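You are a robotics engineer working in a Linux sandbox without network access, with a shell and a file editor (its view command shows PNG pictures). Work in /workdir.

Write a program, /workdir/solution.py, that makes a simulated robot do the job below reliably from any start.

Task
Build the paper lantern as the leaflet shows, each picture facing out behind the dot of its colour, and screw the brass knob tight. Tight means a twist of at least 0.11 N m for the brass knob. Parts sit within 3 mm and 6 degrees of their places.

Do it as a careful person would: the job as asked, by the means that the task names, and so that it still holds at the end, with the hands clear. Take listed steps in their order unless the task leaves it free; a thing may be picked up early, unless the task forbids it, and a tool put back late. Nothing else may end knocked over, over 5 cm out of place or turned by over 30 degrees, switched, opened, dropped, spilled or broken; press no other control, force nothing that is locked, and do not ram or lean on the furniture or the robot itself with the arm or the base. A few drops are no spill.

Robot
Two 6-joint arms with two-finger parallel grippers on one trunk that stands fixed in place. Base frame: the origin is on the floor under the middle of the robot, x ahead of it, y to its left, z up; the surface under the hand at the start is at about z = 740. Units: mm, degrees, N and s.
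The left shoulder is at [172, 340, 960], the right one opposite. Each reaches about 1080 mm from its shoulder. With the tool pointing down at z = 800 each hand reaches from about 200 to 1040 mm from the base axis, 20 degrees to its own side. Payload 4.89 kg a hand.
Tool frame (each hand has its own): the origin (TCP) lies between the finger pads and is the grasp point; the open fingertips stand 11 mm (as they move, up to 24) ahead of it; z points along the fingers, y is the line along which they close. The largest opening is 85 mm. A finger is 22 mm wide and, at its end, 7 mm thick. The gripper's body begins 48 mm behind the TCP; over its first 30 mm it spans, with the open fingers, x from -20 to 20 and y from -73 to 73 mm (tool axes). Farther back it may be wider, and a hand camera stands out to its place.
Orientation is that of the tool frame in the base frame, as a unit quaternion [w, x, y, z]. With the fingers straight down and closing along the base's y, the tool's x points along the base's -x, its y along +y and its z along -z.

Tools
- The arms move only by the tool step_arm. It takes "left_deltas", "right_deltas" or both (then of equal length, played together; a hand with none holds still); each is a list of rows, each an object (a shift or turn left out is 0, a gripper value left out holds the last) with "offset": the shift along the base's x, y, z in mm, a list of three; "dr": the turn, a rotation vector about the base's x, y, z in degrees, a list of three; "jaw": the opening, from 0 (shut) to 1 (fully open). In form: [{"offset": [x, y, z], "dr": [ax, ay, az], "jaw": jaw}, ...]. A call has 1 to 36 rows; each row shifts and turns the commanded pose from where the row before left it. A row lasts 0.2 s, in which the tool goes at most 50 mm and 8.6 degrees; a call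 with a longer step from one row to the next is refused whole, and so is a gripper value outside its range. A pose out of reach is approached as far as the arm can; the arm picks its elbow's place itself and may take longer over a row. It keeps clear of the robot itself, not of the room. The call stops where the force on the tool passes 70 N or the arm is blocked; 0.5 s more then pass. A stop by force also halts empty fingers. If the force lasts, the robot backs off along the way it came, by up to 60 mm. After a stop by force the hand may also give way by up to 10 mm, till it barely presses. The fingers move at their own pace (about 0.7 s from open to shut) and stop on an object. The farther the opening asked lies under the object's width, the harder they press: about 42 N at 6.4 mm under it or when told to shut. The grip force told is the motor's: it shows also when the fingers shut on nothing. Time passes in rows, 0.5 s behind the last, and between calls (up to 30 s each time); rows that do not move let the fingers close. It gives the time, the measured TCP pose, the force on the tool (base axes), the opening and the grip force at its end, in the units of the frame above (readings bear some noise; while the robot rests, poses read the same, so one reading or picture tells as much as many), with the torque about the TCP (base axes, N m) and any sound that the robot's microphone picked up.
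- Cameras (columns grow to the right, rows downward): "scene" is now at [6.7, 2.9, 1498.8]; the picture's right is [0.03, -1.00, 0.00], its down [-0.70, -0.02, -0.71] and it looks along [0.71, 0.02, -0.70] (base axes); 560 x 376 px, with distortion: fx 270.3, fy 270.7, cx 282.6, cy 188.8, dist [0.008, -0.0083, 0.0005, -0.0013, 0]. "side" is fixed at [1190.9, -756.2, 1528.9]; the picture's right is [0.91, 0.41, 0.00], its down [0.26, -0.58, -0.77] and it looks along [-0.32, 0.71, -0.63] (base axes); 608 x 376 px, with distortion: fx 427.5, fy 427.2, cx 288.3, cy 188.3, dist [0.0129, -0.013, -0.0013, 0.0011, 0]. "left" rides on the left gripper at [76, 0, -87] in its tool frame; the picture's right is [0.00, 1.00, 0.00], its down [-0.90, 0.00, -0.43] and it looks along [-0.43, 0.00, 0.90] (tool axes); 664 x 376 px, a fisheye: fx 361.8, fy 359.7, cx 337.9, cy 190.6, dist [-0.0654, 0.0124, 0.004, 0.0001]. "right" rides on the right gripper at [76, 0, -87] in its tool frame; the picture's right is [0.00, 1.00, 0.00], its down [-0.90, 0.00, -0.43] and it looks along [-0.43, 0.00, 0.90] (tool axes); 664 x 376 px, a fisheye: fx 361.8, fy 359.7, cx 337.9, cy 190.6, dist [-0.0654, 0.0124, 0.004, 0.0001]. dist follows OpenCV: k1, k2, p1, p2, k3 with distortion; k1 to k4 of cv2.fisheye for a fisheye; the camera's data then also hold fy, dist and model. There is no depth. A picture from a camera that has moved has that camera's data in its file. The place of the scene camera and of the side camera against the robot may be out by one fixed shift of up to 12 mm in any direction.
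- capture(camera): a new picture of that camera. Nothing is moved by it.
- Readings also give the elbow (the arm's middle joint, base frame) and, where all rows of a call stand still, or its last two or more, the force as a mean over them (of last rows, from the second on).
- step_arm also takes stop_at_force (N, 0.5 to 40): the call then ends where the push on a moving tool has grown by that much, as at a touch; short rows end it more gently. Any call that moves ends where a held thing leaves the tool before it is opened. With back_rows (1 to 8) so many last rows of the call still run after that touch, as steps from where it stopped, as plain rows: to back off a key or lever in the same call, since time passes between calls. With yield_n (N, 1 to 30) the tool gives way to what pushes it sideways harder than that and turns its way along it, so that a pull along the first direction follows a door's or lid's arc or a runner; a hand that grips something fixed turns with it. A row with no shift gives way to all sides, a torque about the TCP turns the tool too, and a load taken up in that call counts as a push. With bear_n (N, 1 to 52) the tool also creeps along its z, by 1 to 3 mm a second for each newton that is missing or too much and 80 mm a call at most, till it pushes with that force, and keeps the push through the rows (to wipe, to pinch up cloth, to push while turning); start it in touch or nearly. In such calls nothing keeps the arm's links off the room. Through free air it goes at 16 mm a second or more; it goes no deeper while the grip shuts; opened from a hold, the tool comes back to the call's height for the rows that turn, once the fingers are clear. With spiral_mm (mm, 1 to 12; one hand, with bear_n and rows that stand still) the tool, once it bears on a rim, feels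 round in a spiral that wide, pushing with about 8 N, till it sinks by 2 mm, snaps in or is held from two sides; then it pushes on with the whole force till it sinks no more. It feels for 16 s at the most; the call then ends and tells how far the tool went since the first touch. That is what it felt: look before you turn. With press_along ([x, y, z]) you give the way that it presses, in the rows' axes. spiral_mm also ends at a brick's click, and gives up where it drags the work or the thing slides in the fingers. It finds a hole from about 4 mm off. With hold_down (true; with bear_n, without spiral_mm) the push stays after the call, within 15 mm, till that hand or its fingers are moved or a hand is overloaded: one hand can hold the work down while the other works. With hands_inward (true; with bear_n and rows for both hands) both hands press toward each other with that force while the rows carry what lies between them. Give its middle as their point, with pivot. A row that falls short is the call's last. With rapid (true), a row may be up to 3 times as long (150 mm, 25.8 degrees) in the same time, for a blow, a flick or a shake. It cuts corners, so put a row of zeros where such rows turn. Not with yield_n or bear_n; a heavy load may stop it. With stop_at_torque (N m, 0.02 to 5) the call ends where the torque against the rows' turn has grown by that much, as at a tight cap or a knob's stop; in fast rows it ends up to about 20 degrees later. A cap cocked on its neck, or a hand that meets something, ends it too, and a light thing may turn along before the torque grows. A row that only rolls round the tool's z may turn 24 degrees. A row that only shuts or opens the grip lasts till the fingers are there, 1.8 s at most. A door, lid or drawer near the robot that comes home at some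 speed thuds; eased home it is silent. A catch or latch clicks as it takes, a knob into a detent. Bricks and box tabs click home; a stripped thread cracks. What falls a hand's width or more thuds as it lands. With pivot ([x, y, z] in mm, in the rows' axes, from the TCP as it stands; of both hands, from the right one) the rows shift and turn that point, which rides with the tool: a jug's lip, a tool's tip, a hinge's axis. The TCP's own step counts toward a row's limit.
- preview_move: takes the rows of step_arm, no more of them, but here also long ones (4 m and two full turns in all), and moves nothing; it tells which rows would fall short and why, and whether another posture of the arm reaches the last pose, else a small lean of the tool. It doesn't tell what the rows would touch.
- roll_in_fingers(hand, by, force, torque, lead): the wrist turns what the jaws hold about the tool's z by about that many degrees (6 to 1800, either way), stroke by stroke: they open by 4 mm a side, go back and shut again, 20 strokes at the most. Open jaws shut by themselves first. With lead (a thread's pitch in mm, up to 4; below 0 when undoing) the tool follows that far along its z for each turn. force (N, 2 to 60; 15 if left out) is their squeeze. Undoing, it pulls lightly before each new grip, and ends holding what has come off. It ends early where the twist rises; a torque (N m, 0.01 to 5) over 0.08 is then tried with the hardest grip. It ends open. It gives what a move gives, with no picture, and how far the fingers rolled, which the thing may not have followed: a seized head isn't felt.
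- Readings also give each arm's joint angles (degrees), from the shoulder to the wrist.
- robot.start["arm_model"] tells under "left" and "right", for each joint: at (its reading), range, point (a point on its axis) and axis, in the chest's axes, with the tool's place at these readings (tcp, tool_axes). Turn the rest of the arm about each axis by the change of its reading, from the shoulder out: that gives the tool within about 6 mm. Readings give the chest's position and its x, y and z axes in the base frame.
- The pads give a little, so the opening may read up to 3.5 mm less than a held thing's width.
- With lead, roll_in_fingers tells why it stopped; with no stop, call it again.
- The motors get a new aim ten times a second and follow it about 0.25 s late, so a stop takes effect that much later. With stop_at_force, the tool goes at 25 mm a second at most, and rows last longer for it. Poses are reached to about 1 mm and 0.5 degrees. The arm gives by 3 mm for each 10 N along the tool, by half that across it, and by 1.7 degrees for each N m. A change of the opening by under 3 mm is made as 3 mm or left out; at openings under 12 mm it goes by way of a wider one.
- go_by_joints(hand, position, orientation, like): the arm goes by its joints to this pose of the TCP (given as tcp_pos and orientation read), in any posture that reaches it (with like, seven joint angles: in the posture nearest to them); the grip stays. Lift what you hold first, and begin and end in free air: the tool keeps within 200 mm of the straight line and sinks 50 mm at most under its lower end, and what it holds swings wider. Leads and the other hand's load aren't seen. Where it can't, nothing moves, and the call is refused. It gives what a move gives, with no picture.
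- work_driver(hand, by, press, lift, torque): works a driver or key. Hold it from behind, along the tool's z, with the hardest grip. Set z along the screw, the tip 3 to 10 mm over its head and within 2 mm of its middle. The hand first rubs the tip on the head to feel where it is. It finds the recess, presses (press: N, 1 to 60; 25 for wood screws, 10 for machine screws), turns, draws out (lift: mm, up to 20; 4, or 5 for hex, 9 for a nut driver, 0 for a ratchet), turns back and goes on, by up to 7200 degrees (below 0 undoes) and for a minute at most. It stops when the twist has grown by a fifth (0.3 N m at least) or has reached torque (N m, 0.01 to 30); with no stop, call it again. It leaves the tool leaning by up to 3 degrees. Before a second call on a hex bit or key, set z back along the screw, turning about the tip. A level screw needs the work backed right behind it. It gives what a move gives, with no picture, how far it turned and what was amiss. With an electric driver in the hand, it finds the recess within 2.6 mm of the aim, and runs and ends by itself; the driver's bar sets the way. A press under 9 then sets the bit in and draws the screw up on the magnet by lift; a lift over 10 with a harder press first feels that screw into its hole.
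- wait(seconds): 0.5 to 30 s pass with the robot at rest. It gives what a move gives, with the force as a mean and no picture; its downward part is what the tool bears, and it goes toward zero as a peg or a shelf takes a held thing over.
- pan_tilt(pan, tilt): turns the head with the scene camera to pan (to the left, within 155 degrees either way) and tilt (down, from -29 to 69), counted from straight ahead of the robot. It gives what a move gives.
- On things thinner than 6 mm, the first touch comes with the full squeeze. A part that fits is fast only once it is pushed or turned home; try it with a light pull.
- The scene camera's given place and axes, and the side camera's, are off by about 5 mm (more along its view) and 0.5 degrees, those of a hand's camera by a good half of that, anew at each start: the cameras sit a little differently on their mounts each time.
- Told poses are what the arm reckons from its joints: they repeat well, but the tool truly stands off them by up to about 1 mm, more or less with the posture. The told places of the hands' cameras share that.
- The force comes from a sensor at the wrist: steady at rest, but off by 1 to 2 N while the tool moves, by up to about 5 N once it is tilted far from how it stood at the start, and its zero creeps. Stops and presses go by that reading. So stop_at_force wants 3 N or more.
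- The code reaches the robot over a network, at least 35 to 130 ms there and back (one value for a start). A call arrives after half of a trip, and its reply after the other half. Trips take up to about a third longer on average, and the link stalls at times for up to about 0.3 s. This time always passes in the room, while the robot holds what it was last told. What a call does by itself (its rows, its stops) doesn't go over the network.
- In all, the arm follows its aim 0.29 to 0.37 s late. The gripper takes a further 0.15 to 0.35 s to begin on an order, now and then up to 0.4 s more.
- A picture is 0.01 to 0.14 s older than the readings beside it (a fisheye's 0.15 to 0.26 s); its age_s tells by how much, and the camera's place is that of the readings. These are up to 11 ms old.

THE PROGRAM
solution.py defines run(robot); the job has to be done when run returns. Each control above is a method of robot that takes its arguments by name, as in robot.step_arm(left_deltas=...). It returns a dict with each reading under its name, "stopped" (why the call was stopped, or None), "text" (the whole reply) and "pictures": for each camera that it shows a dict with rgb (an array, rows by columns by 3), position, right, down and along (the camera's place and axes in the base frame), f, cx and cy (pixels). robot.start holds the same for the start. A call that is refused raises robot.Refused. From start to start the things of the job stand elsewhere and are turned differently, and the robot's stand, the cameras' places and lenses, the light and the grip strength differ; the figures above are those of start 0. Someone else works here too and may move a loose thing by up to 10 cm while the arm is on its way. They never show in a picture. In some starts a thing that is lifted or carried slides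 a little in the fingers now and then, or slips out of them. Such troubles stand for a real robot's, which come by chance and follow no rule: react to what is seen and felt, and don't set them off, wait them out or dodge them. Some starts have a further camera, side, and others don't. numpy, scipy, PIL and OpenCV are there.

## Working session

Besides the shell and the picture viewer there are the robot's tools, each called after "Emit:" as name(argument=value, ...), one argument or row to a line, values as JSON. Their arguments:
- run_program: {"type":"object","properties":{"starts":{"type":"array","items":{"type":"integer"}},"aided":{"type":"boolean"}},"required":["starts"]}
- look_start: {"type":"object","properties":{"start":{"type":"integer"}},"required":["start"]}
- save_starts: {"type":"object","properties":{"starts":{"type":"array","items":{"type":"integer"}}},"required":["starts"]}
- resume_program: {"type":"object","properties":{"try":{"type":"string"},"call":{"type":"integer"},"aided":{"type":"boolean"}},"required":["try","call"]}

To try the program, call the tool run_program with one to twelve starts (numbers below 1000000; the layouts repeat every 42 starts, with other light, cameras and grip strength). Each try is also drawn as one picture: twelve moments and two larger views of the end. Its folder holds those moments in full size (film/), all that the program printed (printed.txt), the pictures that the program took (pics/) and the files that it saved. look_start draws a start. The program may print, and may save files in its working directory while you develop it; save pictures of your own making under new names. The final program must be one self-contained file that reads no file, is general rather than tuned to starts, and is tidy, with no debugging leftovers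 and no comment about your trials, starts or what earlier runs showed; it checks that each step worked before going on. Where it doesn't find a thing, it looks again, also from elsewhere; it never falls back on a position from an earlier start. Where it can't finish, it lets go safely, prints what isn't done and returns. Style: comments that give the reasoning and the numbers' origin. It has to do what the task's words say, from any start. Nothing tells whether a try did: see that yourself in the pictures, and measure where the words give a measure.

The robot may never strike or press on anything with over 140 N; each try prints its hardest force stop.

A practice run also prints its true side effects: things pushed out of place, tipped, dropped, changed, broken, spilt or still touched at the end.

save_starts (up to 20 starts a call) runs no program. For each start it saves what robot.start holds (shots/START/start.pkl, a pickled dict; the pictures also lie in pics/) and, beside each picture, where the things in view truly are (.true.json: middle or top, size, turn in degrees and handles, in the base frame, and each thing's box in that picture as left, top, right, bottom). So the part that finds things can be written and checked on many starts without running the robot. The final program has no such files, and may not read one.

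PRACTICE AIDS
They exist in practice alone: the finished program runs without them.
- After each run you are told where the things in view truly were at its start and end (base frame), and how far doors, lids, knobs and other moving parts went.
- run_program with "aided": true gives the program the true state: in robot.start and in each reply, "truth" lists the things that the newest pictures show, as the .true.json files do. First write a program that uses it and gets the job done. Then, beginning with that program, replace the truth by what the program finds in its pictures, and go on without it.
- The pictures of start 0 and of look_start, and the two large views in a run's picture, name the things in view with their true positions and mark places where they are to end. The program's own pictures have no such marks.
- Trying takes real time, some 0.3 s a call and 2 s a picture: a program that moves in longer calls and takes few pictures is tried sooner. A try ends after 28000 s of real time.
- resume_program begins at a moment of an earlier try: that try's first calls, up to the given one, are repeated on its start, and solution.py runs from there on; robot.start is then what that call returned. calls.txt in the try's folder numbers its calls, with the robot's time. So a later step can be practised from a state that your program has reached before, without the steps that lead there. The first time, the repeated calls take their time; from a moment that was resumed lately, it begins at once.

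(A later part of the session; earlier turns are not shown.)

```bash
cd /workdir; cat dev/src/70_survey.py dev/src/75_watch.py
```

```text
# ----------------------------------------------------------------------------
# Looking over the table
# ----------------------------------------------------------------------------

SURE = 0.2  # things that are there score 0.3 to 0.8 in find, look-alikes under 0.2
# Measured tints of the panels' plain backs, and the hues (angles from that tint) of the dots and pictures.
PLAIN = np.array([0.22, -0.01])
HUES = {"green": 200, "purple": 80, "red": 10, "yellow": -82}


def walls_at(right, left):
    return [cuboid(1500, 100, 0, 2500, y=y) for y in (right - 100, left + 100)]


def overview(bench, aside=0):
    """Pictures from high up that cover the table about twice over, each hand taking its own half."""
    views = []
    for hand in bench.hands:
        for x, y, z, lean in ((520, 140, 1120, -10), (730, 140, 1075, -5), (760, 420, 1075, -10), (500, 420, 1110, -10)):
            if bench.travel(hand, shift(x - aside, (y - aside) * hand.arm.side, z) @ fingers_down(0, lean), OPEN):
                views.append(hand.look())
    return views


def table_ends(views):
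    """The least and the greatest y at which the green top is seen."""
    x, y = np.meshgrid(np.arange(400.0, 1000, 20), np.arange(-900.0, 901, 10), indexing="ij")
    points, green = np.stack([x.ravel(), y.ravel(), np.full(x.size, TABLE)], -1), np.zeros(x.size, bool)
    for view in views:
        green |= view.shows(points) & (view.shares(points, ["table"]) > 0.5)
    ends = y[0][green.reshape(x.shape).mean(0) > 0.3]
    return ends.min(initial=-560), ends.max(initial=560)


def cover(things):
    """Boxes that keep the things, with some room round them, out of a search for something else."""
    return [(T, half + 8) for thing in things for T, half, _ in thing.solids]


def discover(bench, kind):
    """The pose of a thing not yet known; where it does not show well enough, the table is seen from elsewhere."""
    for aside in (70, -50, 120, None):
        pose, score = find(kind, bench.views, cover(bench.things))
        if score > SURE:
            return pose
        if aside is not None:
            bench.views += overview(bench, aside)
    raise Trouble(f"no {kind.name} is to be seen")


def circle_base(bench, hand, base):
    """Five pictures of the base. The more the tool's turn differs between them, the more they tell."""
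    options = bench.viewpoints(hand, [aimed(apply(base.pose, (0, 0, BASE_TOP)), *aim) for aim in itertools.product(
        (280, 310, 350), range(0, 360, 30), (-20, 0, 20))])
    poses = [min(options, key=lambda T: apart(T, fingers_down())[1] + T[2, 3] / 4)] if options else []
    while 0 < len(poses) < 5:
        poses.append(max(options, key=lambda T: min(min(apart(T, other)[1], 100) + 50 * np.linalg.norm(
            T[:3, 2] - other[:3, 2]) for other in poses) - T[2, 3] / 4))
    return [hand.look() for T in sorted(poses, key=lambda T: hand.arm.joints(T)[5]) if bench.travel(hand, T, OPEN)]


def calibrate(hand, base, views):
    """Measure how the camera sits on the hand from its pictures of the base; gives the base's pose for this arm."""
    sights = []
    for view in views:
        if view.hand is hand and view.shows(apply(base.pose, rectangle(66, 66, BASE_TOP))).all():
            ray = unit(base.pose[:3, 3] - view.pose[:3, 3])
            pose, _ = sweep(BASE.shape, [view], [shift(*depth * ray) @ base.pose @ turn(z=a) for a in range(-4, 5, 2)
                                                 for depth in range(-8, 9, 4)], 14)
            for _ in range(2):
                pose, support = refine(BASE.shape, [view], pose, [5, 5, 5, 2, 2, 2], reaches=(4, 3, 2, 1.5))
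            if support > 0.6:
                sights.append((view.told, inv(view.pose) @ pose))
    if len(sights) < 4:
        raise Trouble(f"the {hand.name} camera does not get a good sight of the base")

    def misfits(values):
        """Six values move the camera and six the base. Each misfit is divided by what may be expected of it."""
        rows = [values / [4, 4, 4, 0.4, 0.4, 0.4, 20, 20, 1, 0.1, 0.1, 10]]
        for told, seen in sights:
            error = inv(base.pose @ small_move(values[6:])) @ told @ small_move(values[:6]) @ seen
            rows += [error[:3, 3] / 0.7, rotvec(error) / [0.25, 0.25, 0.1] / (np.linalg.norm(seen[:3, 3]) / 300) ** 2]
        return np.concatenate(rows)

    values = optimize.least_squares(misfits, np.zeros(12), loss="soft_l1").x
    hand.camera_error = small_move(values[:6])
    return base.pose @ shift(*values[6:9]) @ turn(z=values[11])


def colour_at(views, points, normal, blocks):
    """The tint of a flat patch, counted from the plain one, and how well it was seen (1 is a good sight)."""
    total, weight = np.zeros(2), 1e-6
    for view in views:
        facing = unit(view.pose[:3, 3] - points.mean(0)) @ normal
        seen = view.shows(points, blocks)
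        if facing > 0.2 and seen.mean() > 0.3:
            worth = seen.mean() ** 2 * min(facing / 0.5, 1) * 300 / np.linalg.norm(view.pose[:3, 3] - points.mean(0))
            total += worth * (sample(view.tints, view.pixels(points[seen])[None])[0, :, :2].mean(0) - PLAIN)
            weight += worth
    return total / weight, weight


def name_colours(tints):
    """The four colours' names, shared out over four tints so that the hues agree best."""
    hues = np.radians(list(HUES.values()))
    match = unit(np.array(tints)) @ [np.cos(hues), np.sin(hues)]
    return [list(HUES)[k] for k in optimize.linear_sum_assignment(match, maximize=True)[1]]


def read_dots(base, views):
    """For each colour, the turn from the base's x to its dot."""
    tints = [colour_at(views, apply(base.pose @ T, circle(2.5, DOT[2], DOT[0])), UP, [])[0] for T in QUARTERS]
    return dict(zip(name_colours(tints), QUARTERS))


def read_picture(bench, panel, views):
    """Turn a panel's pose so that its picture faces along -y; gives the picture's tint."""
    window = [(x, -2.2, z) for x in range(-30, 31, 4) for z in range(28, 91, 4)]
    faces = [(apply(panel.pose @ T, window), -(panel.pose @ T)[:3, 1]) for T in QUARTERS[::2]]
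    tried = []
    for _ in range(5):
        tints, weights = zip(*(colour_at(views, *face, bench.blocks(panel)) for face in faces))
        # Pictures lie 0.25 and more from the plain tint, backs under 0.08.
        strengths = np.linalg.norm(tints, axis=1)
        front = np.argmax(strengths)
        if strengths[front] > 0.13 and weights[front] > 0.5:
            panel.pose = panel.pose @ QUARTERS[2 * front]
            return tints[front]
        points, normal = faces[front if strengths[front] > 0.13 else np.argmin(weights)]
        tried.append(bench.look_at(points, normal, 250, panel, tried=tried))
        views.append(tried[-1])
    raise Trouble("a panel's picture cannot be made out")


def dark_line(view, face, blocks):
    """For the post's face at +x of this pose: how much darker (log) a line near its middle is, and its width in pixels."""
    points = apply(face, [[(9, y, z) for y in range(-7, 8)] for z in range(30, 119, 4)])
    seen = view.shows(points.reshape(-1, 3), blocks).reshape(points.shape[:2]).all(1)
    if seen.sum() < 6 or (view.pose[:3, 3] - points[0, 0]) @ face[:3, 0] < 0:
        return 0.0, 0.0
    pixels = view.pixels(points[seen])
    profile = np.median(sample(view.tints, pixels)[..., 2], 0)
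    across = unit(pixels[-1, 7] - pixels[0, 7])[::-1] * [1, -1]
    return (max(min(profile[:k].max(), profile[k + 1:].max()) - profile[k] for k in range(4, 11)),
            np.median(abs((pixels[:, -1] - pixels[:, 0]) @ across)))


def read_grooves(bench, post, views):
    """Turn a post's pose so that its grooves face along x and y. Of two opposite faces just one has a groove."""
    blocks, lines, tried, fresh = bench.blocks(post), np.zeros((4, 2)), [], list(views)
    for _ in range(7):
        for view in fresh:
            pose, _ = sweep(post.kind.shape, [view], [post.pose], 4, blocks)
            pose, support = refine(post.kind.shape, [view], pose, [1, 1, 0, 0, 0, 1], blocks)
            if support > 0.55:
                lines = np.maximum(lines, [dark_line(view, pose @ T, blocks) for T in QUARTERS])
        # The grain of a plain face makes lines up to 0.24. A groove makes 0.4 and more, unless lit from the front.
        darkness, width = lines.T
        way = np.maximum(darkness[:2], 0.24) - np.maximum(darkness[2:], 0.24)
        if abs(way).min() > 0.15:
            post.kind, post.pose = POST, post.pose @ turn(z=np.degrees(np.arctan2(*np.sign(way)[::-1])) - 45)
            return
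        unclear = [k for k in range(4) if abs(way[k % 2]) <= 0.15]
        faces = [post.pose @ QUARTERS[k] for k in [k for k in unclear if width[k] < 12] or unclear]
        points = np.concatenate([apply(face, [(9.5, 0, z) for z in range(30, 119, 20)]) for face in faces])
        fresh = [bench.look_at(points, np.repeat(np.array(faces)[:, :3, 0], 5, 0), 210, tried=tried)]
        tried += fresh
        views += fresh
    raise Trouble("a post's grooves cannot be made out")


def survey(bench):
    """Find every thing, which way the posts and panels face, and the dots; gives the dots."""
    for hand in bench.hands:
        hand.rise(max(1110 - hand.pose[2, 3], 0))
    # Until it is found, the leaflet, 270 mm high, may stand anywhere before the robot.
    bench.unknown, bench.walls = [cuboid(535, 420, TABLE, TABLE + 270, x=765)], walls_at(-560, 560)
    bench.views = overview(bench)
    right, left = table_ends(bench.views)
    bench.walls = walls_at(right - 30, left + 30)  # a wall may stand behind either end of the table
    for kind in (BASE, LEAFLET):
        bench.things.append(Thing(kind, discover(bench, kind)))
    base, leaflet = bench.things
    bench.unknown = [slab(TABLE + 140)]  # no part is taller than a post in its holder
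    close = [view for hand in bench.hands[::-1] for view in circle_base(bench, hand, base)]
    poses = [calibrate(hand, base, close + bench.views) for hand in bench.hands]
    base.pose = between(*poses, 0.5)
    base.pose[2, 3] = TABLE
    base.place = Place(base.pose, 0.0, ())
    for hand, pose in zip(bench.hands, poses):
        hand.arm_error = shift(*(base.pose - pose)[:3, 3])
    leaflet.pose = settle(LEAFLET, bench.views, leaflet.pose, 8, (-1, 0, 1), [])[0]
    for kind, part in ((POST_HOLDER, PLAIN_POST), (PANEL_HOLDER, PANEL), (PANEL_HOLDER, PANEL)):
        holder = Thing(kind, discover(bench, filled(kind, [(part, T) for T in HOLDERS[kind][1]])))
        bench.things += [holder] + [Thing(part, place.pose, place) for place in slots_of(holder)]
    for kind in (FRAME, LID, CANDLE, CHIMNEY, LYING_KNOB):
        bench.things.append(Thing(kind, discover(bench, kind)))
    bench.unknown = []
    views = list(bench.views)
    for post in bench.all(PLAIN_POST):
        read_grooves(bench, post, views)
    panels = bench.all(PANEL)
    for panel, colour in zip(panels, name_colours([read_picture(bench, panel, views) for panel in panels])):
        panel.name = f"{colour} panel"
    return read_dots(base, close)
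# ----------------------------------------------------------------------------
# Keeping track of things at close range
# ----------------------------------------------------------------------------

SEEN = 0.56  # close up, 0.65 and more of a thing's outline lies on edges; 0.5 at most where it is not there


def group_of(bench, thing):
    """The things that move as one with this one, the leading one first, and the kind that they form."""
    holders = [support for support in thing.place.supports if support.kind in HOLDERS]
    if not holders:
        return [thing], thing.kind
    holder = holders[0]
    parts = [part for part in bench.things if holder in part.place.supports]
    return [holder, *parts], filled(holder.kind, [(part.kind, inv(holder.pose) @ part.pose) for part in parts])


def move_group(group, pose):
    motion = pose @ inv(group[0].pose)
    for thing in group:
        thing.pose = motion @ thing.pose


def confirm(bench, thing, view, reach):
    """Measure the pose of a resting thing anew; raises Lost where the view does not show it there."""
    group, kind = group_of(bench, thing)
    turns = (0, -4, 4) if kind.period and kind.radius < 50 else (0,)
    pose, support = settle(kind, [view], group[0].pose @ inv(kind.rest), reach, turns, bench.blocks(*group))
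    if support > SEEN:
        move_group(group, pose)
    if support > SEEN and len(group) > 1:
        # A part has about a millimetre of play in its slot.
        thing.pose, support = refine(thing.kind.shape, [view], thing.pose, [0.7, 0.7, 0, 0.5, 0.5, 1.5],
                                     bench.blocks(thing))
    if support <= SEEN:
        raise Lost(f"the {thing.name} is not where it was")


def search(bench, thing):
    """Find a thing that has been moved: round its last place first, then all over the table."""
    group, kind = group_of(bench, thing)
    others = [other for other in bench.things if other not in group]
    x, y = group[0].pose[:2, 3]
    reach = 130 + kind.radius  # it may have been moved by 100 mm
    bench.unknown = [cuboid(reach, reach, TABLE, TABLE + np.ptp(thing.heights) + 10, x, y, is_round=True)]
    around = np.array([point for radius in (50, 110) for point in circle(radius, TABLE + 5, x, y)])
    views = []
    for attempt in range(6):
        if attempt < 4:
            views.append(bench.look_at(around, UP, 330, *group, tried=views))
            area = x - reach, x + reach, y - reach, y + reach
        else:
            views += overview(bench, 70 * (attempt - 4))
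            area = TABLE_AREA
        pose, score = find(kind, views, cover(others), area)
        if score > SURE and attempt > 0:
            move_group(group, pose)
            bench.unknown = []
            return
    raise Trouble(f"the {thing.name} is nowhere to be seen")


def look_at_lantern(bench, hand):
    """A picture whose pose, and with it the hand's, is corrected by where it shows the fixed base."""
    view, (base,) = hand.look(), bench.all(BASE)
    seen, _ = refine(BASE.shape, [view], base.pose, [1.2, 1.2, 1, 0.15, 0.15, 0.2], bench.blocks(base),
                     reaches=(4, 3, 2, 1.5))
    view.correction = hand.correction = base.pose @ inv(seen) @ hand.correction
    if hand.load:
        hand.load.pose = hand.pose @ inv(hand.grip)
    return view


def better_fit(shape, views, T, guesses, reach, spreads, blocks, about=None, **options):
    """Fit from the expected pose and from the best one nearby; the second has to be clearly better to count."""
    near = refine(shape, views, T, spreads, blocks, about)
    far = refine(shape, views, sweep(shape, views, guesses, reach, blocks, **options)[0], spreads, blocks, about)
    return far if far[1] > near[1] + 0.04 else near


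def follow(bench, part, views):
    """Measure a built-in part anew, which may have shifted within its play; gives whether it was seen."""
    spreads = [0.7, 0.7, 0.2, 0.5, 0.5, 2] if part.kind in (POST, PANEL) else [1.5, 1.5, 0.5, 0.5, 0.5, 1.5]
    pose, support = better_fit(part.kind.shape, views, part.pose, [part.pose], 5, spreads, bench.blocks(part))
    if support > SEEN:
        part.pose = pose
    return support > SEEN


def measure_grip(bench, hand, view):
    """Measure how the held thing sits: it can slide along the pads and turn between them."""
    thing = hand.load
    pads = hand.pose @ shift(z=fingertip(hand.gap) - 9)
    guesses = [pads @ turn(y=a) @ inv(pads) @ thing.pose for a in (0, -3, 3, -6, 6, -9, 9, -12, 12)]
    pose, support = better_fit(thing.kind.shape, [view], thing.pose, guesses, 10, [0.7, 0.5, 0.7, 0.7, 1, 0.7],
                               bench.blocks(thing), pads, axes=(pads[:3, 0], pads[:3, 2]))
    if support > 0.45:
        thing.pose, hand.grip = pose, inv(pose) @ hand.pose


def sway(place, before):
    """The level motion that takes a place's mouth along with its supports, from their poses `before`."""
    old, new = [], []
    for support, pose in zip(place.supports, before):
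        height = place.pose[2, 3] + place.entry - pose[2, 3]
        corners = rectangle(support.kind.radius, support.kind.radius, height)
        old += list(apply(pose, corners) @ [1, 1j, 0])
        new += list(apply(support.pose, corners) @ [1, 1j, 0])
    middle, moved = np.mean(old), np.mean(new)
    angle = np.angle(np.sum((np.array(new) - moved) * np.conj(np.array(old) - middle)), deg=True)
    return standing(moved.real, moved.imag, 0, angle) @ shift(-middle.real, -middle.imag)
```

```bash
cd /workdir; cat dev/src/80_moves.py dev/src/85_knob.py dev/src/89_job.py; cat dev/main.py dev/hooks.py dev/cfg.json dev/mom.py
```

```text
# ----------------------------------------------------------------------------
# Taking and placing
# ----------------------------------------------------------------------------

TOUCH = 4.0  # N; the force reading is off by up to 2 N while the tool moves
# The tightest fit, panel in groove, has 0.6 mm of play to each side: taps 0.9 mm apart cannot miss it.
TAPS = sorted(itertools.product(0.9 * np.arange(-2, 3), repeat=2), key=lambda tap: np.hypot(tap[0], 1.1 * tap[1]))[:21]


def take(bench, thing, plan):
    """Pick a thing up and lift it clear, looking at it on the way down."""
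    hand, kind = plan.hand, thing.kind
    rise = headroom(thing, plan.grip)
    if not bench.travel(hand, shift(z=rise) @ thing.pose @ plan.grip, kind.opening):
        raise Trouble(f"there is no free way to the {thing.name}")
    confirm(bench, thing, hand.look(), 8)
    hand.move(shift(z=rise - 2) @ thing.pose @ plan.grip)
    if hand.feel(shift(z=3) @ thing.pose @ plan.grip, 5, 1.5 * TOUCH):
        raise Lost(f"the fingers met something on their way to the {thing.name}")
    confirm(bench, thing, hand.look(), 4)
    hand.move(thing.pose @ plan.grip)
    # The closing pads centre the thing and square it up; the other errors stay in the grip.
    error = inv(thing.pose @ plan.grip) @ hand.pose
    hand.jaw(kind.shut)
    if not hand.holds(thing):
        raise Lost(f"the fingers closed to {hand.gap:.0f} mm, not on the {thing.name}")
    hand.load, hand.grip = thing, plan.grip @ shift(error[0, 3], 0, error[2, 3]) @ turn(y=rotvec(error)[1])
    rise = headroom(thing, plan.grip, thing.place.entry)
    if hand.feel(shift(z=rise) @ thing.pose @ hand.grip, 5, 20):
        raise Trouble(f"the {thing.name} does not come free")
    thing.place = Place(thing.pose, 0.0, ())


def aim(bench, hand, place, goal):
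    """Look at the held thing and at its place; gives the pose in which it should meet the place's mouth."""
    in_lantern = any(support.kind not in HOLDERS for support in place.supports)
    view = look_at_lantern(bench, hand) if in_lantern else hand.look()
    measure_grip(bench, hand, view)
    before = [support.place.pose if in_lantern else support.pose for support in place.supports]
    for support in place.supports:
        if support.kind in HOLDERS:
            confirm(bench, support, view, 4)
        elif support.kind is not BASE:
            follow(bench, support, [view])
    return sway(place, before) @ goal if place.supports else goal


def feel_in(hand, mouth, goal, entry):
    """Lower the held thing through the mouth of its place; gives whether it came to rest all the way down."""
    def lower(pose, height, step, force):
        return hand.feel(shift(z=height) @ pose @ hand.grip, step, force)

    def height():
        return hand.load.pose[2, 3] - goal[2, 3]

    doubt = min(2.5, entry / 2) or 2.5  # of the height, which rests on the measured grip
    # Each short step takes out the error that the one before has left.
    if any(lower(mouth, *stage, TOUCH) for stage in ((entry + 4, 5), (entry + 2, 1), (max(entry - 8, -3), 1))):
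        if entry and height() > entry - doubt:
            return False
    if height() > 15:
        lower(goal, 4, 5, 3 * TOUCH)  # grooves rub
    for _ in range(2):
        if height() > 1 or apart(hand.load.pose, goal)[0] > 1.5:
            lower(goal, -3, 1, 1.5 * TOUCH)
    return height() < doubt


def let_go(hand):
    """Open the fingers and rise clear of what they held."""
    thing, hand.load = hand.load, None
    hand.jaw(thing.kind.opening)
    hand.rise(headroom(thing, hand.grip))


def put(bench, hand, place, goal):
    """Carry the held thing to a place, feel it in and let go."""
    thing = hand.load
    if not bench.travel(hand, shift(z=headroom(Thing(thing.kind, goal), hand.grip, place.entry)) @ goal @ hand.grip):
        raise Trouble(f"there is no free way for the {thing.name}")
    for count, (a, b) in enumerate(TAPS[:1] + TAPS):
        if count % 5 == 1 or not count:
            mouth = aim(bench, hand, place, goal)
        # Along its own plane a panel is led by the posts' tapered tops, so its second search is a turn.
        tap = shift(y=a) @ (turn(z=np.degrees(b / PITCH)) if thing.kind is PANEL else shift(b))
        if feel_in(hand, mouth @ tap, goal @ tap, place.entry):
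            let_go(hand)
            thing.pose, thing.place = goal, place._replace(pose=goal)
            return
        hand.rise(goal[2, 3] + place.entry + 7 - thing.pose[2, 3])
    raise Trouble(f"the {thing.name} does not go in")


def recover(bench, hand, thing, trouble, origin):
    """After a failed move: put a held thing back, or find one that is lost."""
    if hand.load:
        try:
            put(bench, hand, origin, origin.pose)
        except Lost as further:
            trouble = further
    if isinstance(trouble, Lost):
        hand.rise(max(thing.heights[1] + 50 - hand.pose[2, 3], 20))
        search(bench, thing)


def install(bench, thing, seat, later=()):
    """Bring a thing to its seat and see that it stands there. With `later`, only as far as a stopover."""
    for _ in range(8):
        plan = choose(bench, thing, seat, later)
        if not plan.hand:
            raise Trouble(f"no hand can bring the {thing.name} to its place")
        if later and plan.place is seat:
            return
        origin = thing.place._replace(pose=thing.pose)
        try:
            take(bench, thing, plan)
            put(bench, plan.hand, plan.place, plan.goal)
            if plan.place is seat:
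                view = look_at_lantern(bench, plan.hand)
                for support in seat.supports:
                    if support.kind is not BASE:
                        follow(bench, support, [view])
                if not follow(bench, thing, [view]):
                    raise Lost(f"the {thing.name} is not seen in its place")
                return
        except Trouble as trouble:
            print(f"Trying again: {trouble}.")
            recover(bench, plan.hand, thing, trouble, origin)
    raise Trouble(f"the {thing.name} could not be put in")
# ----------------------------------------------------------------------------
# Screwing the knob on
# ----------------------------------------------------------------------------

THREAD, TURNS = 1.0, 6  # mm a turn, and turns from the thread's start to the lid, as measured
TIGHT = 0.16  # N m: the 0.11 that is asked, and a margin for the reading


def wrist_stroke(bench, knob):
    """A hand, and its grips from the start to the end of a clockwise stroke round the lantern's axis.

    A stroke of 120 degrees at most lets each new grip centre the lantern in another direction."""
    planner, axis, options = Planner(bench, knob), knob.place.pose @ shift(z=-THREAD * TURNS), []
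    for hand, lean, span, first in itertools.product(bench.hands, range(0, 36, 5), (120, 90, 60), range(0, 360, 15)):
        grips = [turn(z=a) @ pinch(KNOB.width, 3, lean) for a in np.arange(first, first - span - 1, -7.5)]
        costs = [planner.cost_at(hand, axis, grip, 0.0) for grip in grips[::2]]
        if max(costs) < np.inf and np.abs(np.diff([hand.arm.joints(axis @ grip) for grip in grips[::2]], axis=0)).max() < 40:
            options.append((max(costs) + (lean / 20) ** 2 + 240 / span, hand, [axis @ grip for grip in grips]))
    if not options:
        raise Trouble("no hand can turn the knob")
    return min(options, key=lambda option: option[0])[1:]


def tighten(hand, stroke):
    """Go on along a stroke in small steps; gives whether the twist has reached its measure."""
    here = np.argmin([apart(hand.pose, T)[1] for T in stroke])
    twists = [0.0]
    for A, B in zip(stroke[here:], stroke[here + 1:]):
        for share in (0.25, 0.5, 0.75, 1.0):
            hand.play(hand.rows([shift(z=-0.5) @ between(A, B, share)]) + [{}])
            twists.append(hand.torque[2])
            # The twist stays level over some 10 degrees and then rises steeply.
            if abs(twists[-1]) > 2 * TIGHT or np.abs(twists[-3:]).min() > TIGHT:
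                return True
    return False


def screw(bench, knob):
    """Turn the knob from above, stroke by stroke, until it is tight."""
    knob.kind = KNOB
    hand, stroke = wrist_stroke(bench, knob)
    if not bench.travel(hand, shift(z=headroom(knob, inv(knob.pose) @ stroke[0])) @ stroke[0], KNOB.opening):
        raise Trouble("there is no free way to the knob")
    if not follow(bench, knob, [look_at_lantern(bench, hand)]):
        raise Lost("the knob does not stand on the lid")
    aside = shift(*(knob.pose - knob.place.pose)[:2, 3])
    if hand.feel(aside @ stroke[0], 5, TOUCH):
        raise Lost("the fingers met something on their way to the knob")
    for _ in range(int(1.6 * TURNS * 360 / (7.5 * (len(stroke) - 1)))):
        hand.jaw(KNOB.shut)
        if not hand.holds(knob):
            raise Lost("the knob does not stand on the lid")
        # The hand sinks a little more than the thread, which presses the knob on with about 2 N.
        sinking = [shift(z=-z) @ T for z, T in zip(np.linspace(0, 1, len(stroke)), stroke)]
        tight = hand.play(hand.rows(sinking[1:]), stop_at_torque=TIGHT / 2) and tighten(hand, stroke)
        hand.jaw(KNOB.opening)
        if tight:
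            knob.pose = knob.place.pose @ shift(z=-THREAD * TURNS)
            hand.rise(60)
            return
        here = np.argmin([apart(hand.pose, T)[1] for T in stroke])
        hand.move(*stroke[here::-1])
    raise Trouble("the knob turns without getting tight")
# ----------------------------------------------------------------------------
# The job
# ----------------------------------------------------------------------------

def build(bench, dots, done):
    """The leaflet's steps. Heights and the depths of the fits are from the kit's measured sizes."""
    base, candle, chimney, frame, lid, knob = (bench.all(kind)[0] for kind in (
        BASE, CANDLE, CHIMNEY, FRAME, LID, LYING_KNOB))
    posts, panels = bench.all(POST), {panel.name.split()[0]: panel for panel in bench.all(PANEL)}
    sockets = sorted(sockets_of(base), key=lambda place: -place.pose[0, 3])  # the near posts would be in the way
    sides = {colour: base.pose @ dots[colour] @ turn(z=90) @ shift(0, -PITCH, BASE_TOP) for colour in HUES}
    top = {frame: Place(base.pose @ shift(z=128), 9.0, tuple(posts)),
           lid: Place(base.pose @ shift(z=131.5), 7.0, (frame,)),
           knob: Place(base.pose @ shift(z=163), 4.0, (lid,))}

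    def step(thing, seat):
        if thing not in done:
            install(bench, thing, seat)
            done.append(thing)

    # A part that the grown lantern would put out of reach is fetched nearer while it can be.
    later = [Thing(POST, place.pose) for place in sockets] + [Thing(PANEL, pose) for pose in sides.values()]
    for thing, seat in top.items():
        if not done:
            install(bench, thing, seat, later)
        later = later + [Thing(thing.kind, seat.pose)]
    for thing in (candle, chimney):
        step(thing, Place(base.pose @ shift(z=BASE_TOP), 8.0, (base,)))
    for socket in sockets[sum(post in done for post in posts):]:
        step(min((post for post in posts if post not in done),
                 key=lambda post: Planner(bench, post).plan(post.place._replace(pose=post.pose), socket).cost), socket)
    for colour in ("green", "purple", "red", "yellow"):
        beside = sorted(posts, key=lambda post: apart(post.pose, sides[colour])[0])[:2]
        step(panels[colour], Place(sides[colour], 110.5, tuple(beside)))
    for thing, seat in top.items():
        step(thing, seat)
    screw(bench, knob)


def run(robot):
    bench, done = Bench(robot), []
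    try:
        build(bench, survey(bench), done)
        print("The lantern is built and its knob is tight.")
    except (Trouble, robot.Refused) as trouble:
        print(f"Not finished: {trouble}. Put in so far: {', '.join(thing.name for thing in done) or 'nothing'}.")
    for hand in bench.hands:
        bench.park(hand)
"""Development driver: the real sources, plus logging, checkpoints and comparison with the truth."""
import sys,glob,pickle,time,os,traceback,json
sys.path.insert(0,'/workdir/dev')
for _f in sorted(glob.glob('/workdir/dev/src/[1-8]*.py')): exec(compile(open(_f).read(),_f,'exec'))
from devtools import Logged
np.set_printoptions(precision=1,suppress=True,linewidth=170)
exec(open('/workdir/dev/hooks.py').read())
CFG=json.load(open('/workdir/dev/cfg.json'))
R=None; STATE={}
def log(*a):
    R.log.write(' '.join(str(x) for x in a)+'\n'); R.log.flush()
def six(D): return '(%.1f %.1f %.1f|%.1f %.1f %.1f)'%(*D[:3,3],*rotvec(D))
KN={k:v for k,v in list(globals().items()) if isinstance(v,Kind)}; NK={v:k for k,v in KN.items()}
def truth_of(thing):
    c=[t for t in R.seen if t['name'].endswith(thing.name.split()[-1] if 'holder' not in thing.name else thing.name)]
    if not c: return 'T-'
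    t=min(c,key=lambda t:np.linalg.norm(np.array(t['centre'][:2])-thing.pose[:2,3]))
    h={'post':65,'panel':53.8,'frame':5.2,'lid':17.5,'knob':16.5,'candle':25,'chimney':33}.get(thing.kind.name,0)
    return 'T[%s d%s yaw %s/%.0f tilt %s/%.1f]'%(t['name'].split()[0],apply(thing.pose,(0,0,h))-t['centre'],t['yaw'],yaw_of(thing.pose),t['tilt'],tilt_of(thing.pose))
def dump(bench):
    ix=lambda t:bench.things.index(t)
    return dict(things=[(NK[t.kind],t.pose,t.name,t.place.pose,t.place.entry,[ix(s) for s in t.place.supports]) for t in bench.things],walls=bench.walls,
        cam=[h.camera_error for h in bench.hands],corr=[h.correction for h in bench.hands],arm=[h.arm_error for h in bench.hands],load=[(ix(h.load),h.grip) if h.load else None for h in bench.hands],
        dots=STATE.get('dots'),done=[ix(t) for t in STATE.get('done',[])],n=R.n)
def restore(bench,d):
    bench.things=[Thing(KN[k],p) for k,p,*_ in d['things']]; bench.walls=d['walls']
    for t,(k,p,n,pp,e,s) in zip(bench.things,d['things']): t.name=n; t.place=Place(pp,e,tuple(bench.things[i] for i in s))
    for h,c,k,l,a in zip(bench.hands,d['cam'],d['corr'],d['load'],d['arm']):
        h.arm_error=a; h.camera_error=c; h.correction=k
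        if l: h.load,h.grip=bench.things[l[0]],l[1]
def wrap(name,before=None,after=None):
    f=globals()[name]
    def g(*a,**k):
        t0=time.process_time(); pre=before(*a,**k) if before else None
        try: r=f(*a,**k)
        except Trouble as e: log('   !!',name,type(e).__name__,e); raise
        if after: after(r,pre,time.process_time()-t0,*a,**k)
        return r
    globals()[name]=g
SUP=[]
wrap('refine',after=lambda r,p,dt,*a,**k:SUP.append(r[1]))
def sup():
    s='sup '+' '.join('%.2f'%x for x in SUP[-3:]); SUP.clear(); return s
wrap('find',after=lambda r,p,dt,kind,*a,**k:log('   find',kind.name,r[0][:3,3],'%.0f score %.2f %.1fs'%(yaw_of(r[0]),r[1],dt)))
wrap('calibrate',after=lambda r,p,dt,h,base,v:log('   cal',h.name,six(h.camera_error),six(r)))
wrap('read_grooves',after=lambda r,p,dt,b,t,v:log('   grooves',t.pose[:3,3],'%.0f'%yaw_of(t.pose),len(v)))
wrap('read_picture',after=lambda r,p,dt,b,t,v:log('   picture',t.pose[:3,3],'%.0f'%yaw_of(t.pose),np.round(r*100),len(v)))
wrap('choose',after=lambda p,_,dt,b,t,seat,later=():log('== choose',t.name,t.pose[:3,3],'later' if later else '',p.hand and '%s lean %.0f cost %.1f %s'%(p.hand.name,np.degrees(np.arcsin(-p.grip[2,0])),p.cost,'SEAT' if p.place is seat else p.goal[:3,3]),'%.1fs'%dt))
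wrap('confirm',lambda b,t,v,r:(SUP.clear(),t.pose)[1],lambda r,p,dt,b,t,v,_:log('   confirm',t.name,six(inv(p)@t.pose),sup(),truth_of(t)))
wrap('follow',lambda b,t,v:(SUP.clear(),t.pose)[1],lambda r,p,dt,b,t,v:log('   follow',t.name,r,'moved',six(inv(p)@t.pose),'off',six(inv(t.place.pose)@t.pose),sup(),truth_of(t)))
wrap('measure_grip',lambda b,h,v:(SUP.clear(),h.grip)[1],lambda r,p,dt,b,h,v:log('   grip',h.load.name,six(p@inv(h.grip)),sup(),truth_of(h.load)))
def _lal(v,p,dt,b,h):
    log('   lantern',six(inv(b.all(BASE)[0].pose)@h.correction@b.all(BASE)[0].pose),sup()); pickle.dump(dump(b),open('cap/%04d.state'%R.n,'wb'))
wrap('look_at_lantern',lambda *a:SUP.clear(),_lal)
_feel=Hand.feel
def feel(s,T,step,force):
    r=_feel(s,T,step,force)
    if s.load: log('      tip err',six(inv(T@inv(s.grip))@s.load.pose))
    return r
Hand.feel=feel
_look=Hand.look
def look(s):
    v=_look(s)
    if STATE.get('dots'): pickle.dump(dump(STATE['bench']),open('cap/%04d.state'%R.n,'wb'))
    return v
Hand.look=look
def checkpoint(bench,*a,**k):
    h=bench.hands[0]; h.play([{}]); pickle.dump(dump(bench),open('state_%04d.pkl'%R.n,'wb')); log('CHECKPOINT',R.n)
if CFG.get('checkpoints'): wrap('install',checkpoint); wrap('screw',checkpoint)
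_survey=survey
def survey(bench):
    STATE['bench']=bench
    if CFG.get('resume'):
        d=pickle.load(open(glob.glob('/workdir/runs/'+CFG['resume'])[0],'rb')); restore(bench,d); R.n=d['n']; STATE['dots']=d['dots']; STATE['done0']=[bench.things[i] for i in d['done']]
    else: STATE['dots']=_survey(bench)
    return STATE['dots']
_build=build
def build(bench,dots,done):
    STATE['done']=done; done+=STATE.get('done0',[]); return _build(bench,dots,done)
_run=run
def run(robot):
    global R
    R=Logged(robot,False); t0=time.time()
    if CFG.get('patch'): exec(open(CFG['patch']).read(),globals())
    try: _run(R)
    except Exception: print(traceback.format_exc()[-1500:])
    print('calls',R.n,'clock %.0f real %.0f cpu %.0f'%(R.last['clock'],time.time()-t0,time.process_time()))
{"checkpoints":true}
exec(open('/workdir/dev/vdev.py').read())
r=Run(sys.argv[1]); z=float(sys.argv[2])
tile([overlay(b,v,z) for n in sys.argv[3:] for b,h,v in [moment(r,int(n))]])
```

```bash
cd /workdir; ls runs | tail -5; grep -v '^#' runs/022_start1/log.txt | grep -v 'tip err' | cut -c1-200 | sed -n 1,140p
```

```text
020_start178
020_start208
021_start1
022_start1
022_start52
   find base [744.9 -45.7 740. ] -0 score 0.33 1.5s
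   find leaflet [395.9 -81.4 740. ] 90 score 0.31 1.5s
   cal left (-1.5 2.0 -1.3|-0.3 -0.0 -0.2) (750.3 -48.9 740.9|0.0 0.0 0.2)
   cal right (-1.6 -2.2 -5.8|-0.2 -0.1 0.4) (749.9 -51.2 740.4|0.0 0.0 -0.0)
   find post holder [554.2 383.4 740. ] 79 score 0.43 1.3s
   find panel holder [ 717.5 -470.   740. ] 87 score 0.52 1.2s
   find panel holder [ 624.6 -332.7  740. ] 88 score 0.48 1.2s
   find frame [ 785.  -238.1  740. ] 82 score 0.54 0.7s
   find lid [877.1 288.5 740. ] 9 score 0.65 0.6s
   find candle [ 641.9 -156.6  740. ] 0 score 0.41 0.4s
   find chimney [562.9 135.7 740. ] 0 score 0.42 0.4s
   find knob [781.3 152.5 754.9] -120 score 0.51 0.6s
   grooves [627.8 369.  747. ] 79 8
   grooves [578.7 378.6 747. ] -11 10
   grooves [529.7 388.2 747. ] -101 10
   grooves [480.6 397.8 747. ] -11 10
   picture [ 714.6 -523.9  746. ] 87 [-23.  -4.] 11
   picture [ 720.4 -416.1  746. ] 87 [  7. -42.] 11
   picture [ 622.3 -386.6  746. ] 88 [32.  7.] 12
   picture [ 626.9 -278.7  746. ] 88 [ 8. 47.] 12
CHECKPOINT 52
== choose frame [ 785.  -238.1  740. ] later right lean 5 cost 1.6 SEAT 0.6s
CHECKPOINT 53
== choose lid [877.1 288.5 740. ] later left lean 0 cost 0.9 SEAT 0.1s
CHECKPOINT 54
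== choose knob [781.3 152.5 754.9] later left lean -77 cost 1.4 [716.1 225.  754.9] 2.3s
   confirm knob (0.3 0.4 1.3|1.6 -0.0 -0.4) sup 0.76 T[brass d[-0.3 -0.7  0.2] yaw -155.0/-118 tilt 103/103.0]
   confirm knob (0.1 -0.1 0.5|-0.2 -0.0 0.1) sup 0.77 T[brass d[-0.5 -1.1  0.2] yaw -155.0/-118 tilt 103/103.0]
   grip knob (0.1 0.2 0.2|0.0 0.0 -0.0) sup 0.84 0.83 T[brass d[-1.1 -0.5  0.3] yaw 141.0/179 tilt 103/102.9]
== choose knob [716.1 225.  754.9] later right lean -68 cost 3.9 SEAT 0.3s
CHECKPOINT 71
== choose candle [ 641.9 -156.6  740. ]  left lean 5 cost 0.9 SEAT 0.9s
   confirm candle (-0.2 -0.9 0.0|0.0 0.0 0.0) sup 0.84 T[battery d[ 0.7 -0.5  0. ] yaw 63.0/0 tilt 0/0.0]
   confirm candle (-0.1 -0.3 0.0|0.0 0.0 0.0) sup 0.85 T[battery d[ 0.6 -0.8  0. ] yaw 63.0/0 tilt 0/0.0]
   lantern (0.3 0.0 -0.0|-0.0 -0.0 -0.0) sup 0.85
   grip candle (0.1 0.6 0.0|0.3 0.1 -0.0) sup 0.87 0.89 T[battery d[ 0.8 -0.3 -0. ] yaw 83.0/20 tilt 0/0.3]
   lantern (0.3 0.2 0.1|-0.1 -0.0 -0.0) sup 0.89
   follow candle True moved (0.7 -0.7 0.4|-0.0 0.1 0.1) off (0.7 -0.7 0.4|-0.0 0.1 0.1) sup 0.69 0.69 T[battery d[ 1.1 -0.5 -0.1] yaw 83.0/20 tilt 0/0.1]
CHECKPOINT 89
== choose chimney [562.9 135.7 740. ]  right lean 0 cost 0.6 SEAT 0.9s
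   confirm chimney (0.1 -0.8 0.0|0.0 0.0 0.0) sup 0.93 T[frosted d[ 0.  -0.1  0. ] yaw -43.0/0 tilt 0/0.0]
   confirm chimney (-0.1 -0.1 0.0|0.0 0.0 0.0) sup 0.94 T[frosted d[-0.1 -0.2  0. ] yaw -43.0/0 tilt 0/0.0]
   lantern (-0.1 -0.3 0.1|-0.0 0.0 0.0) sup 0.70
   grip chimney (-0.2 0.2 0.5|-0.1 -0.2 0.0) sup 0.95 0.95 T[frosted d[0.2 0.3 0.6] yaw -63.0/-20 tilt 0/0.4]
   lantern (-0.3 -0.2 0.3|-0.0 0.0 0.1) sup 0.74
   grip chimney (0.1 -0.4 -0.2|-0.0 -0.0 0.0) sup 0.97 0.97 T[frosted d[-0.3 -0.3  0.2] yaw -63.0/-20 tilt 0/0.4]
   lantern (-0.1 -0.4 0.4|-0.0 0.0 0.1) sup 0.73
   grip chimney (-0.2 0.0 -0.0|-0.1 -0.0 0.0) sup 0.97 0.97 T[frosted d[-0.3 -0.3  1. ] yaw -63.0/-20 tilt 0/0.0]
   lantern (-0.2 -0.1 0.3|-0.1 0.0 0.1) sup 0.74
   grip chimney (0.2 -0.1 0.1|-0.0 0.1 0.0) sup 0.97 0.97 T[frosted d[-1.1  0.4  1. ] yaw -63.0/-20 tilt 1/0.6]
   lantern (-0.0 -0.4 0.4|-0.1 0.0 0.1) sup 0.74
   grip chimney (-0.2 0.3 -0.2|0.1 -0.1 0.0) sup 0.97 0.97 T[frosted d[-0.3 -0.3  1. ] yaw -63.0/-20 tilt 0/0.1]
   lantern (-0.1 -0.3 0.2|-0.1 0.0 0.1) sup 0.73
   grip chimney (0.1 0.2 0.3|0.0 0.1 0.0) sup 0.97 0.97 T[frosted d[-0.4 -0.3  0.2] yaw -63.0/-20 tilt 0/0.1]
   grip chimney (0.1 -0.0 -0.1|0.1 -0.0 0.0) sup 0.93 0.93 T[frosted d[-0.1  0.4  0.1] yaw -43.0/-0 tilt 0/0.1]
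== choose chimney [562.9 135.7 740. ]  right lean 0 cost 0.6 SEAT 0.9s
   confirm chimney (1.1 -0.1 0.0|0.0 0.0 0.0) sup 0.93 T[frosted d[0.  0.6 0. ] yaw -43.0/0 tilt 0/0.0]
   confirm chimney (-0.4 0.0 0.0|0.0 0.0 0.0) sup 0.94 T[frosted d[-0.4  0.6  0. ] yaw -43.0/0 tilt 0/0.0]
   lantern (0.1 -0.1 0.4|0.0 0.0 0.0) sup 0.74
   grip chimney (-0.3 -0.1 -0.3|-0.2 -0.1 0.0) sup 0.96 0.96 T[frosted d[-0.4 -0.4  0.1] yaw -63.0/-20 tilt 0/0.4]
   lantern (0.1 -0.2 0.1|-0.0 0.0 0.1) sup 0.77
   follow chimney True moved (0.8 0.4 0.6|0.0 -0.1 0.0) off (0.8 0.4 0.6|0.0 -0.1 0.0) sup 0.97 0.97 T[frosted d[-0.1  0.   0.1] yaw -63.0/-20 tilt 0/0.1]
CHECKPOINT 176
== choose post [627.8 369.  747. ]  left lean 10 cost 1.0 SEAT 0.1s
   confirm post (-0.6 0.1 0.0|-0.1 -0.1 0.6) sup 0.84 0.79 T[grooved d[-1.6  0.3 -0. ] yaw 79.0/80 tilt 0/0.2]
   confirm post (-0.1 -0.2 -0.0|-0.0 -0.0 -0.2) sup 0.89 0.87 T[grooved d[-1.4  0.2 -0. ] yaw 79.0/79 tilt 0/0.2]
   lantern (0.7 0.3 -0.2|-0.0 -0.0 -0.0) sup 0.77
   grip post (-0.2 0.6 -0.2|0.4 0.3 -0.1) sup 0.86 0.86 T[grooved d[ 0.1  0.1 -0.6] yaw 90.0/90 tilt 1/0.7]
   lantern (0.5 0.2 -0.1|-0.0 -0.0 -0.1) sup 0.74
   follow post True moved (-0.2 -0.3 -0.0|0.1 -0.1 0.1) off (-0.2 -0.3 -0.0|0.1 -0.1 0.1) sup 0.75 0.75 T[grooved d[ 0.6 -0.4 -0. ] yaw 90.0/90 tilt 0/0.1]
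CHECKPOINT 195
== choose post [529.4 386.6 747. ]  left lean 0 cost 0.9 SEAT 0.1s
   confirm post (-0.5 0.0 0.0|0.1 0.1 -0.1) sup 0.87 0.87 T[grooved d[-0.5 -0.1 -0. ] yaw -101.0/-101 tilt 0/0.2]
   confirm post (0.2 0.3 0.0|-0.0 0.0 0.1) sup 0.87 0.91 T[grooved d[-0.3 -0.3 -0. ] yaw -101.0/-101 tilt 0/0.2]
   lantern (-0.0 0.1 0.1|-0.0 -0.0 -0.1) sup 0.77
   grip post (-0.6 -0.5 -0.0|-0.2 0.1 -0.0) sup 0.82 0.83 T[grooved d[-0.3  0.3 -0.3] yaw 179.0/180 tilt 0/0.2]
   lantern (0.2 0.2 0.4|-0.1 -0.0 -0.1) sup 0.76
   follow post True moved (0.2 -0.2 0.0|-0.0 -0.1 0.1) off (0.2 -0.2 0.0|-0.0 -0.1 0.1) sup 0.83 0.83 T[grooved d[0.  0.1 0. ] yaw 180.0/-180 tilt 0/0.1]
CHECKPOINT 213
== choose post [578.9 377.4 747. ]  left lean 0 cost 0.7 SEAT 0.1s
   confirm post (-0.7 0.6 0.0|0.2 0.0 -0.3) sup 0.87 0.88 T[grooved d[-1.8 -0.1 -0. ] yaw -11.0/-11 tilt 0/0.2]
   confirm post (0.2 0.1 -0.0|0.0 -0.0 0.2) sup 0.93 0.91 T[grooved d[-1.6 -0.1 -0. ] yaw -11.0/-11 tilt 0/0.2]
   lantern (0.2 -0.2 -0.3|-0.0 0.0 -0.0) sup 0.77
   grip post (0.4 -0.1 -0.2|-0.2 -0.0 -0.1) sup 0.85 0.84 T[grooved d[-0.6 -0.6 -0.6] yaw 0.0/-0 tilt 1/0.4]
   lantern (0.2 0.1 -0.5|-0.0 0.0 -0.0) sup 0.76
   follow post True moved (-0.3 -0.0 -0.0|-0.0 0.0 -0.6) off (-0.3 -0.0 -0.0|-0.0 0.0 -0.6) sup 0.83 0.83 T[grooved d[-0.1 -0.2 -0. ] yaw 0.0/-1 tilt 0/0.0]
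CHECKPOINT 231
== choose post [480.3 396.8 747. ]  left lean 0 cost 0.8 SEAT 0.1s
   confirm post (0.3 -0.0 0.0|0.5 0.0 -0.0) sup 0.79 0.76 T[grooved d[-0.5  0.1 -0. ] yaw -11.0/-11 tilt 0/0.5]
   confirm post (-0.2 -0.4 0.0|-0.1 -0.0 -0.0) sup 0.88 0.89 T[grooved d[-0.8 -0.  -0. ] yaw -11.0/-11 tilt 0/0.4]
   lantern (-0.1 -0.4 0.2|-0.0 -0.0 -0.1) sup 0.77
   grip post (0.0 0.1 0.0|-0.1 -0.3 -0.2) sup 0.89 0.87 T[grooved d[-0.2 -0.4  0.3] yaw -90.0/-90 tilt 1/0.4]
   lantern (-0.1 -0.1 0.2|-0.0 0.0 -0.1) sup 0.77
   follow post True moved (-0.1 -0.2 -0.0|0.1 0.1 -0.3) off (-0.1 -0.2 -0.0|0.1 0.1 -0.3) sup 0.85 0.85 T[grooved d[-0.3 -0.1 -0. ] yaw -90.0/-90 tilt 0/0.2]
CHECKPOINT 249
== choose green panel [ 714.6 -523.9  746. ]  right lean 5 cost 1.2 SEAT 0.1s
   confirm green panel (0.3 0.6 0.0|-0.0 0.1 -0.2) sup 0.93 0.90 T[green d[-0.1  0.5 -0.2] yaw 87.0/87 tilt 0/0.1]
   confirm green panel (0.0 -0.1 0.0|-0.1 0.1 0.3) sup 0.84 0.80 T[green d[-0.   0.6 -0.2] yaw 87.0/87 tilt 0/0.2]
   lantern (0.1 -0.3 0.1|0.0 -0.0 0.1) sup 0.76
   grip green panel (0.3 -0.2 0.1|0.0 -0.1 -0.1) sup 0.93 0.92 T[green d[ 0.7 -1.2 -0. ] yaw -90.0/-90 tilt 0/0.1]
   follow post True moved (0.4 0.1 -0.0|0.1 0.0 0.1) off (0.1 0.1 -0.0|0.1 0.0 -0.5) sup 0.81 0.81 T[grooved d[ 0.3 -0.1 -0. ] yaw 0.0/-0 tilt 0/0.1]
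   follow post True moved (-0.0 0.5 -0.0|-0.1 0.2 0.1) off (-0.2 0.3 -0.0|-0.0 0.3 -0.2) sup 0.93 0.93 T[grooved d[ 0.3 -0.3 -0. ] yaw -90.0/-90 tilt 0/0.3]
   lantern (-0.1 -0.4 0.5|0.0 -0.0 0.1) sup 0.75
   follow post True moved (0.1 -0.2 -0.0|0.1 -0.1 0.5) off (0.2 -0.1 -0.1|0.1 -0.1 0.1) sup 0.78 0.78 T[grooved d[ 0.2 -0.4 -0.1] yaw 0.0/0 tilt 0/0.2]
   follow post True moved (0.0 0.1 0.0|0.2 -0.0 0.2) off (-0.1 0.3 -0.0|0.2 0.3 -0.1) sup 0.88 0.88 T[grooved d[ 0.1 -0.3 -0. ] yaw -90.0/-90 tilt 0/0.3]
   follow green panel True moved (0.0 0.0 0.0|-0.0 -0.0 -0.0) off (0.0 0.0 0.0|-0.0 -0.0 -0.0) sup 0.96 0.96 T[green d[ 0.2 -1.1 -0.7] yaw -90.0/-90 tilt 0/0.1]
CHECKPOINT 269
== choose purple panel [ 626.9 -278.7  746. ]  right lean 0 cost 0.9 SEAT 0.1s
   confirm purple panel (-0.1 1.0 0.0|-0.0 -0.1 0.1) sup 0.91 0.83 T[purple d[-0.1  0.2 -0.2] yaw 88.0/88 tilt 0/0.1]
   confirm purple panel (-0.2 -0.0 0.0|-0.1 -0.0 0.0) sup 0.93 0.89 T[purple d[-0.2 -0.  -0.2] yaw 88.0/88 tilt 0/0.1]
   lantern (0.0 -0.0 0.0|-0.0 0.0 0.1) sup 0.84
   grip purple panel (0.2 0.1 0.0|-0.0 -0.2 -0.1) sup 0.96 0.96 T[purple d[ 0.3  0.1 -0.2] yaw 0.0/-0 tilt 0/0.4]
   follow post True moved (0.0 0.3 -0.0|-0.2 0.1 -0.2) off (0.2 0.2 -0.1|-0.1 -0.0 -0.2) sup 0.82 0.82 T[grooved d[ 0.4  0.1 -0.1] yaw 0.0/-0 tilt 0/0.1]
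   follow post True moved (0.1 -0.0 -0.0|-0.2 0.1 0.2) off (-0.1 -0.4 -0.0|-0.2 0.0 0.3) sup 0.90 0.90 T[grooved d[ 0.4 -0.1 -0. ] yaw 90.0/90 tilt 0/0.2]
   lantern (-0.1 -0.3 0.1|-0.0 0.0 0.1) sup 0.74
   follow post True moved (-0.0 -0.1 -0.0|0.2 -0.0 -0.7) off (0.2 0.0 -0.1|0.1 -0.0 -0.9) sup 0.80 0.80 T[grooved d[ 0.3 -0.2 -0.1] yaw -1.0/-1 tilt 0/0.1]
   follow post True moved (-0.0 -0.0 -0.0|-0.1 0.0 -0.5) off (-0.1 -0.4 -0.0|-0.3 0.0 -0.2) sup 0.85 0.85 T[grooved d[ 0.2 -0.1 -0. ] yaw 90.0/90 tilt 0/0.3]
   follow purple panel True moved (0.0 -0.0 0.0|0.0 0.0 0.1) off (0.0 -0.0 0.0|0.0 0.0 0.1) sup 0.96 0.96 T[purple d[ 0.2 -0.1 -0.7] yaw 0.0/0 tilt 0/0.0]
CHECKPOINT 288
== choose red panel [ 621.4 -386.7  746. ]  right lean 0 cost 0.9 SEAT 0.1s
   confirm red panel (-0.1 -0.2 0.0|0.0 0.1 0.2) sup 0.94 0.90 T[red d[-0.4  0.4 -0.2] yaw 88.0/88 tilt 0/0.1]
   confirm red panel (0.4 -0.2 0.0|-0.0 0.0 0.2) sup 0.90 0.83 T[red d[-0.2  0.8 -0.2] yaw 88.0/88 tilt 0/0.2]
   lantern (-0.2 -0.2 -0.1|0.0 0.0 -0.0) sup 0.78
   grip red panel (-0.1 -0.2 0.0|0.0 0.1 -0.1) sup 0.95 0.95 T[red d[ 0.7 -0.2 -0.1] yaw 180.0/180 tilt 0/0.1]
   follow post True moved (0.0 -0.1 -0.0|-0.2 -0.2 0.3) off (-0.1 0.2 -0.0|0.0 0.1 0.2) sup 0.83 0.83 T[grooved d[ 0.2 -0.1 -0. ] yaw -90.0/-90 tilt 0/0.1]
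   follow post True moved (0.2 0.1 -0.0|-0.0 0.3 -0.1) off (0.4 -0.1 -0.0|-0.1 0.2 0.0) sup 0.91 0.91 T[grooved d[-0.5 -0.  -0. ] yaw 180.0/-180 tilt 0/0.2]
   lantern (-0.4 -0.2 0.1|0.0 0.0 0.0) sup 0.66
   follow post True moved (-0.1 -0.6 -0.0|0.1 -0.1 -0.9) off (-0.3 -0.4 -0.1|0.1 -0.1 -0.6) sup 0.82 0.80 T[grooved d[-0.4  0.2 -0.1] yaw -90.0/-91 tilt 0/0.1]
   follow post True moved (-0.2 -0.1 0.0|0.1 -0.0 -0.6) off (0.2 -0.2 -0.0|0.1 0.2 -0.6) sup 0.72 0.72 T[grooved d[-0.3  0.3 -0. ] yaw 180.0/179 tilt 0/0.2]
   follow red panel True moved (-0.0 -0.3 0.0|0.2 -0.0 -0.1) off (-0.0 -0.3 0.0|0.2 -0.0 -0.1) sup 0.98 0.98 T[red d[ 0.1  0.4 -0.7] yaw 180.0/180 tilt 0/0.2]
CHECKPOINT 307
== choose yellow panel [ 719.7 -415.8  746. ]  right lean 0 cost 1.1 SEAT 0.1s
   confirm yellow panel (-0.3 0.5 0.0|0.1 -0.0 -0.4) sup 0.86 0.77 T[yellow d[-0.8 -0.1 -0.2] yaw 87.0/86 tilt 0/0.1]
   confirm yellow panel (0.3 -0.3 0.0|-0.0 -0.1 0.2) sup 0.95 0.92 T[yellow d[-0.5  0.1 -0.2] yaw 87.0/87 tilt 0/0.1]
   lantern (-0.2 0.1 -0.2|-0.0 -0.0 0.1) sup 0.73
   grip yellow panel (-0.3 0.2 -0.1|-0.0 0.2 -0.1) sup 0.93 0.93 T[yellow d[-0.3  0.5 -0.2] yaw 90.0/90 tilt 0/0.2]
   follow post True moved (0.1 -0.0 -0.0|0.1 -0.3 0.5) off (0.1 -0.4 -0.0|-0.2 -0.3 0.3) sup 0.73 0.73 T[grooved d[ 0.3 -0.3 -0. ] yaw 90.0/90 tilt 0/0.4]
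   follow post True moved (-0.1 0.2 -0.0|-0.3 -0.1 0.2) off (0.1 -0.1 -0.0|-0.2 0.0 -0.4) sup 0.81 0.81 T[grooved d[-0.1 -0.2 -0. ] yaw 180.0/180 tilt 0/0.2]
   lantern (-0.0 0.2 -0.2|-0.0 0.0 0.1) sup 0.70
   follow post True moved (-0.3 0.1 -0.0|0.1 0.2 -0.4) off (-0.3 -0.3 -0.1|-0.1 -0.1 -0.1) sup 0.79 0.79 T[grooved d[ 0.3 -0.4 -0.1] yaw 90.0/90 tilt 0/0.1]
```

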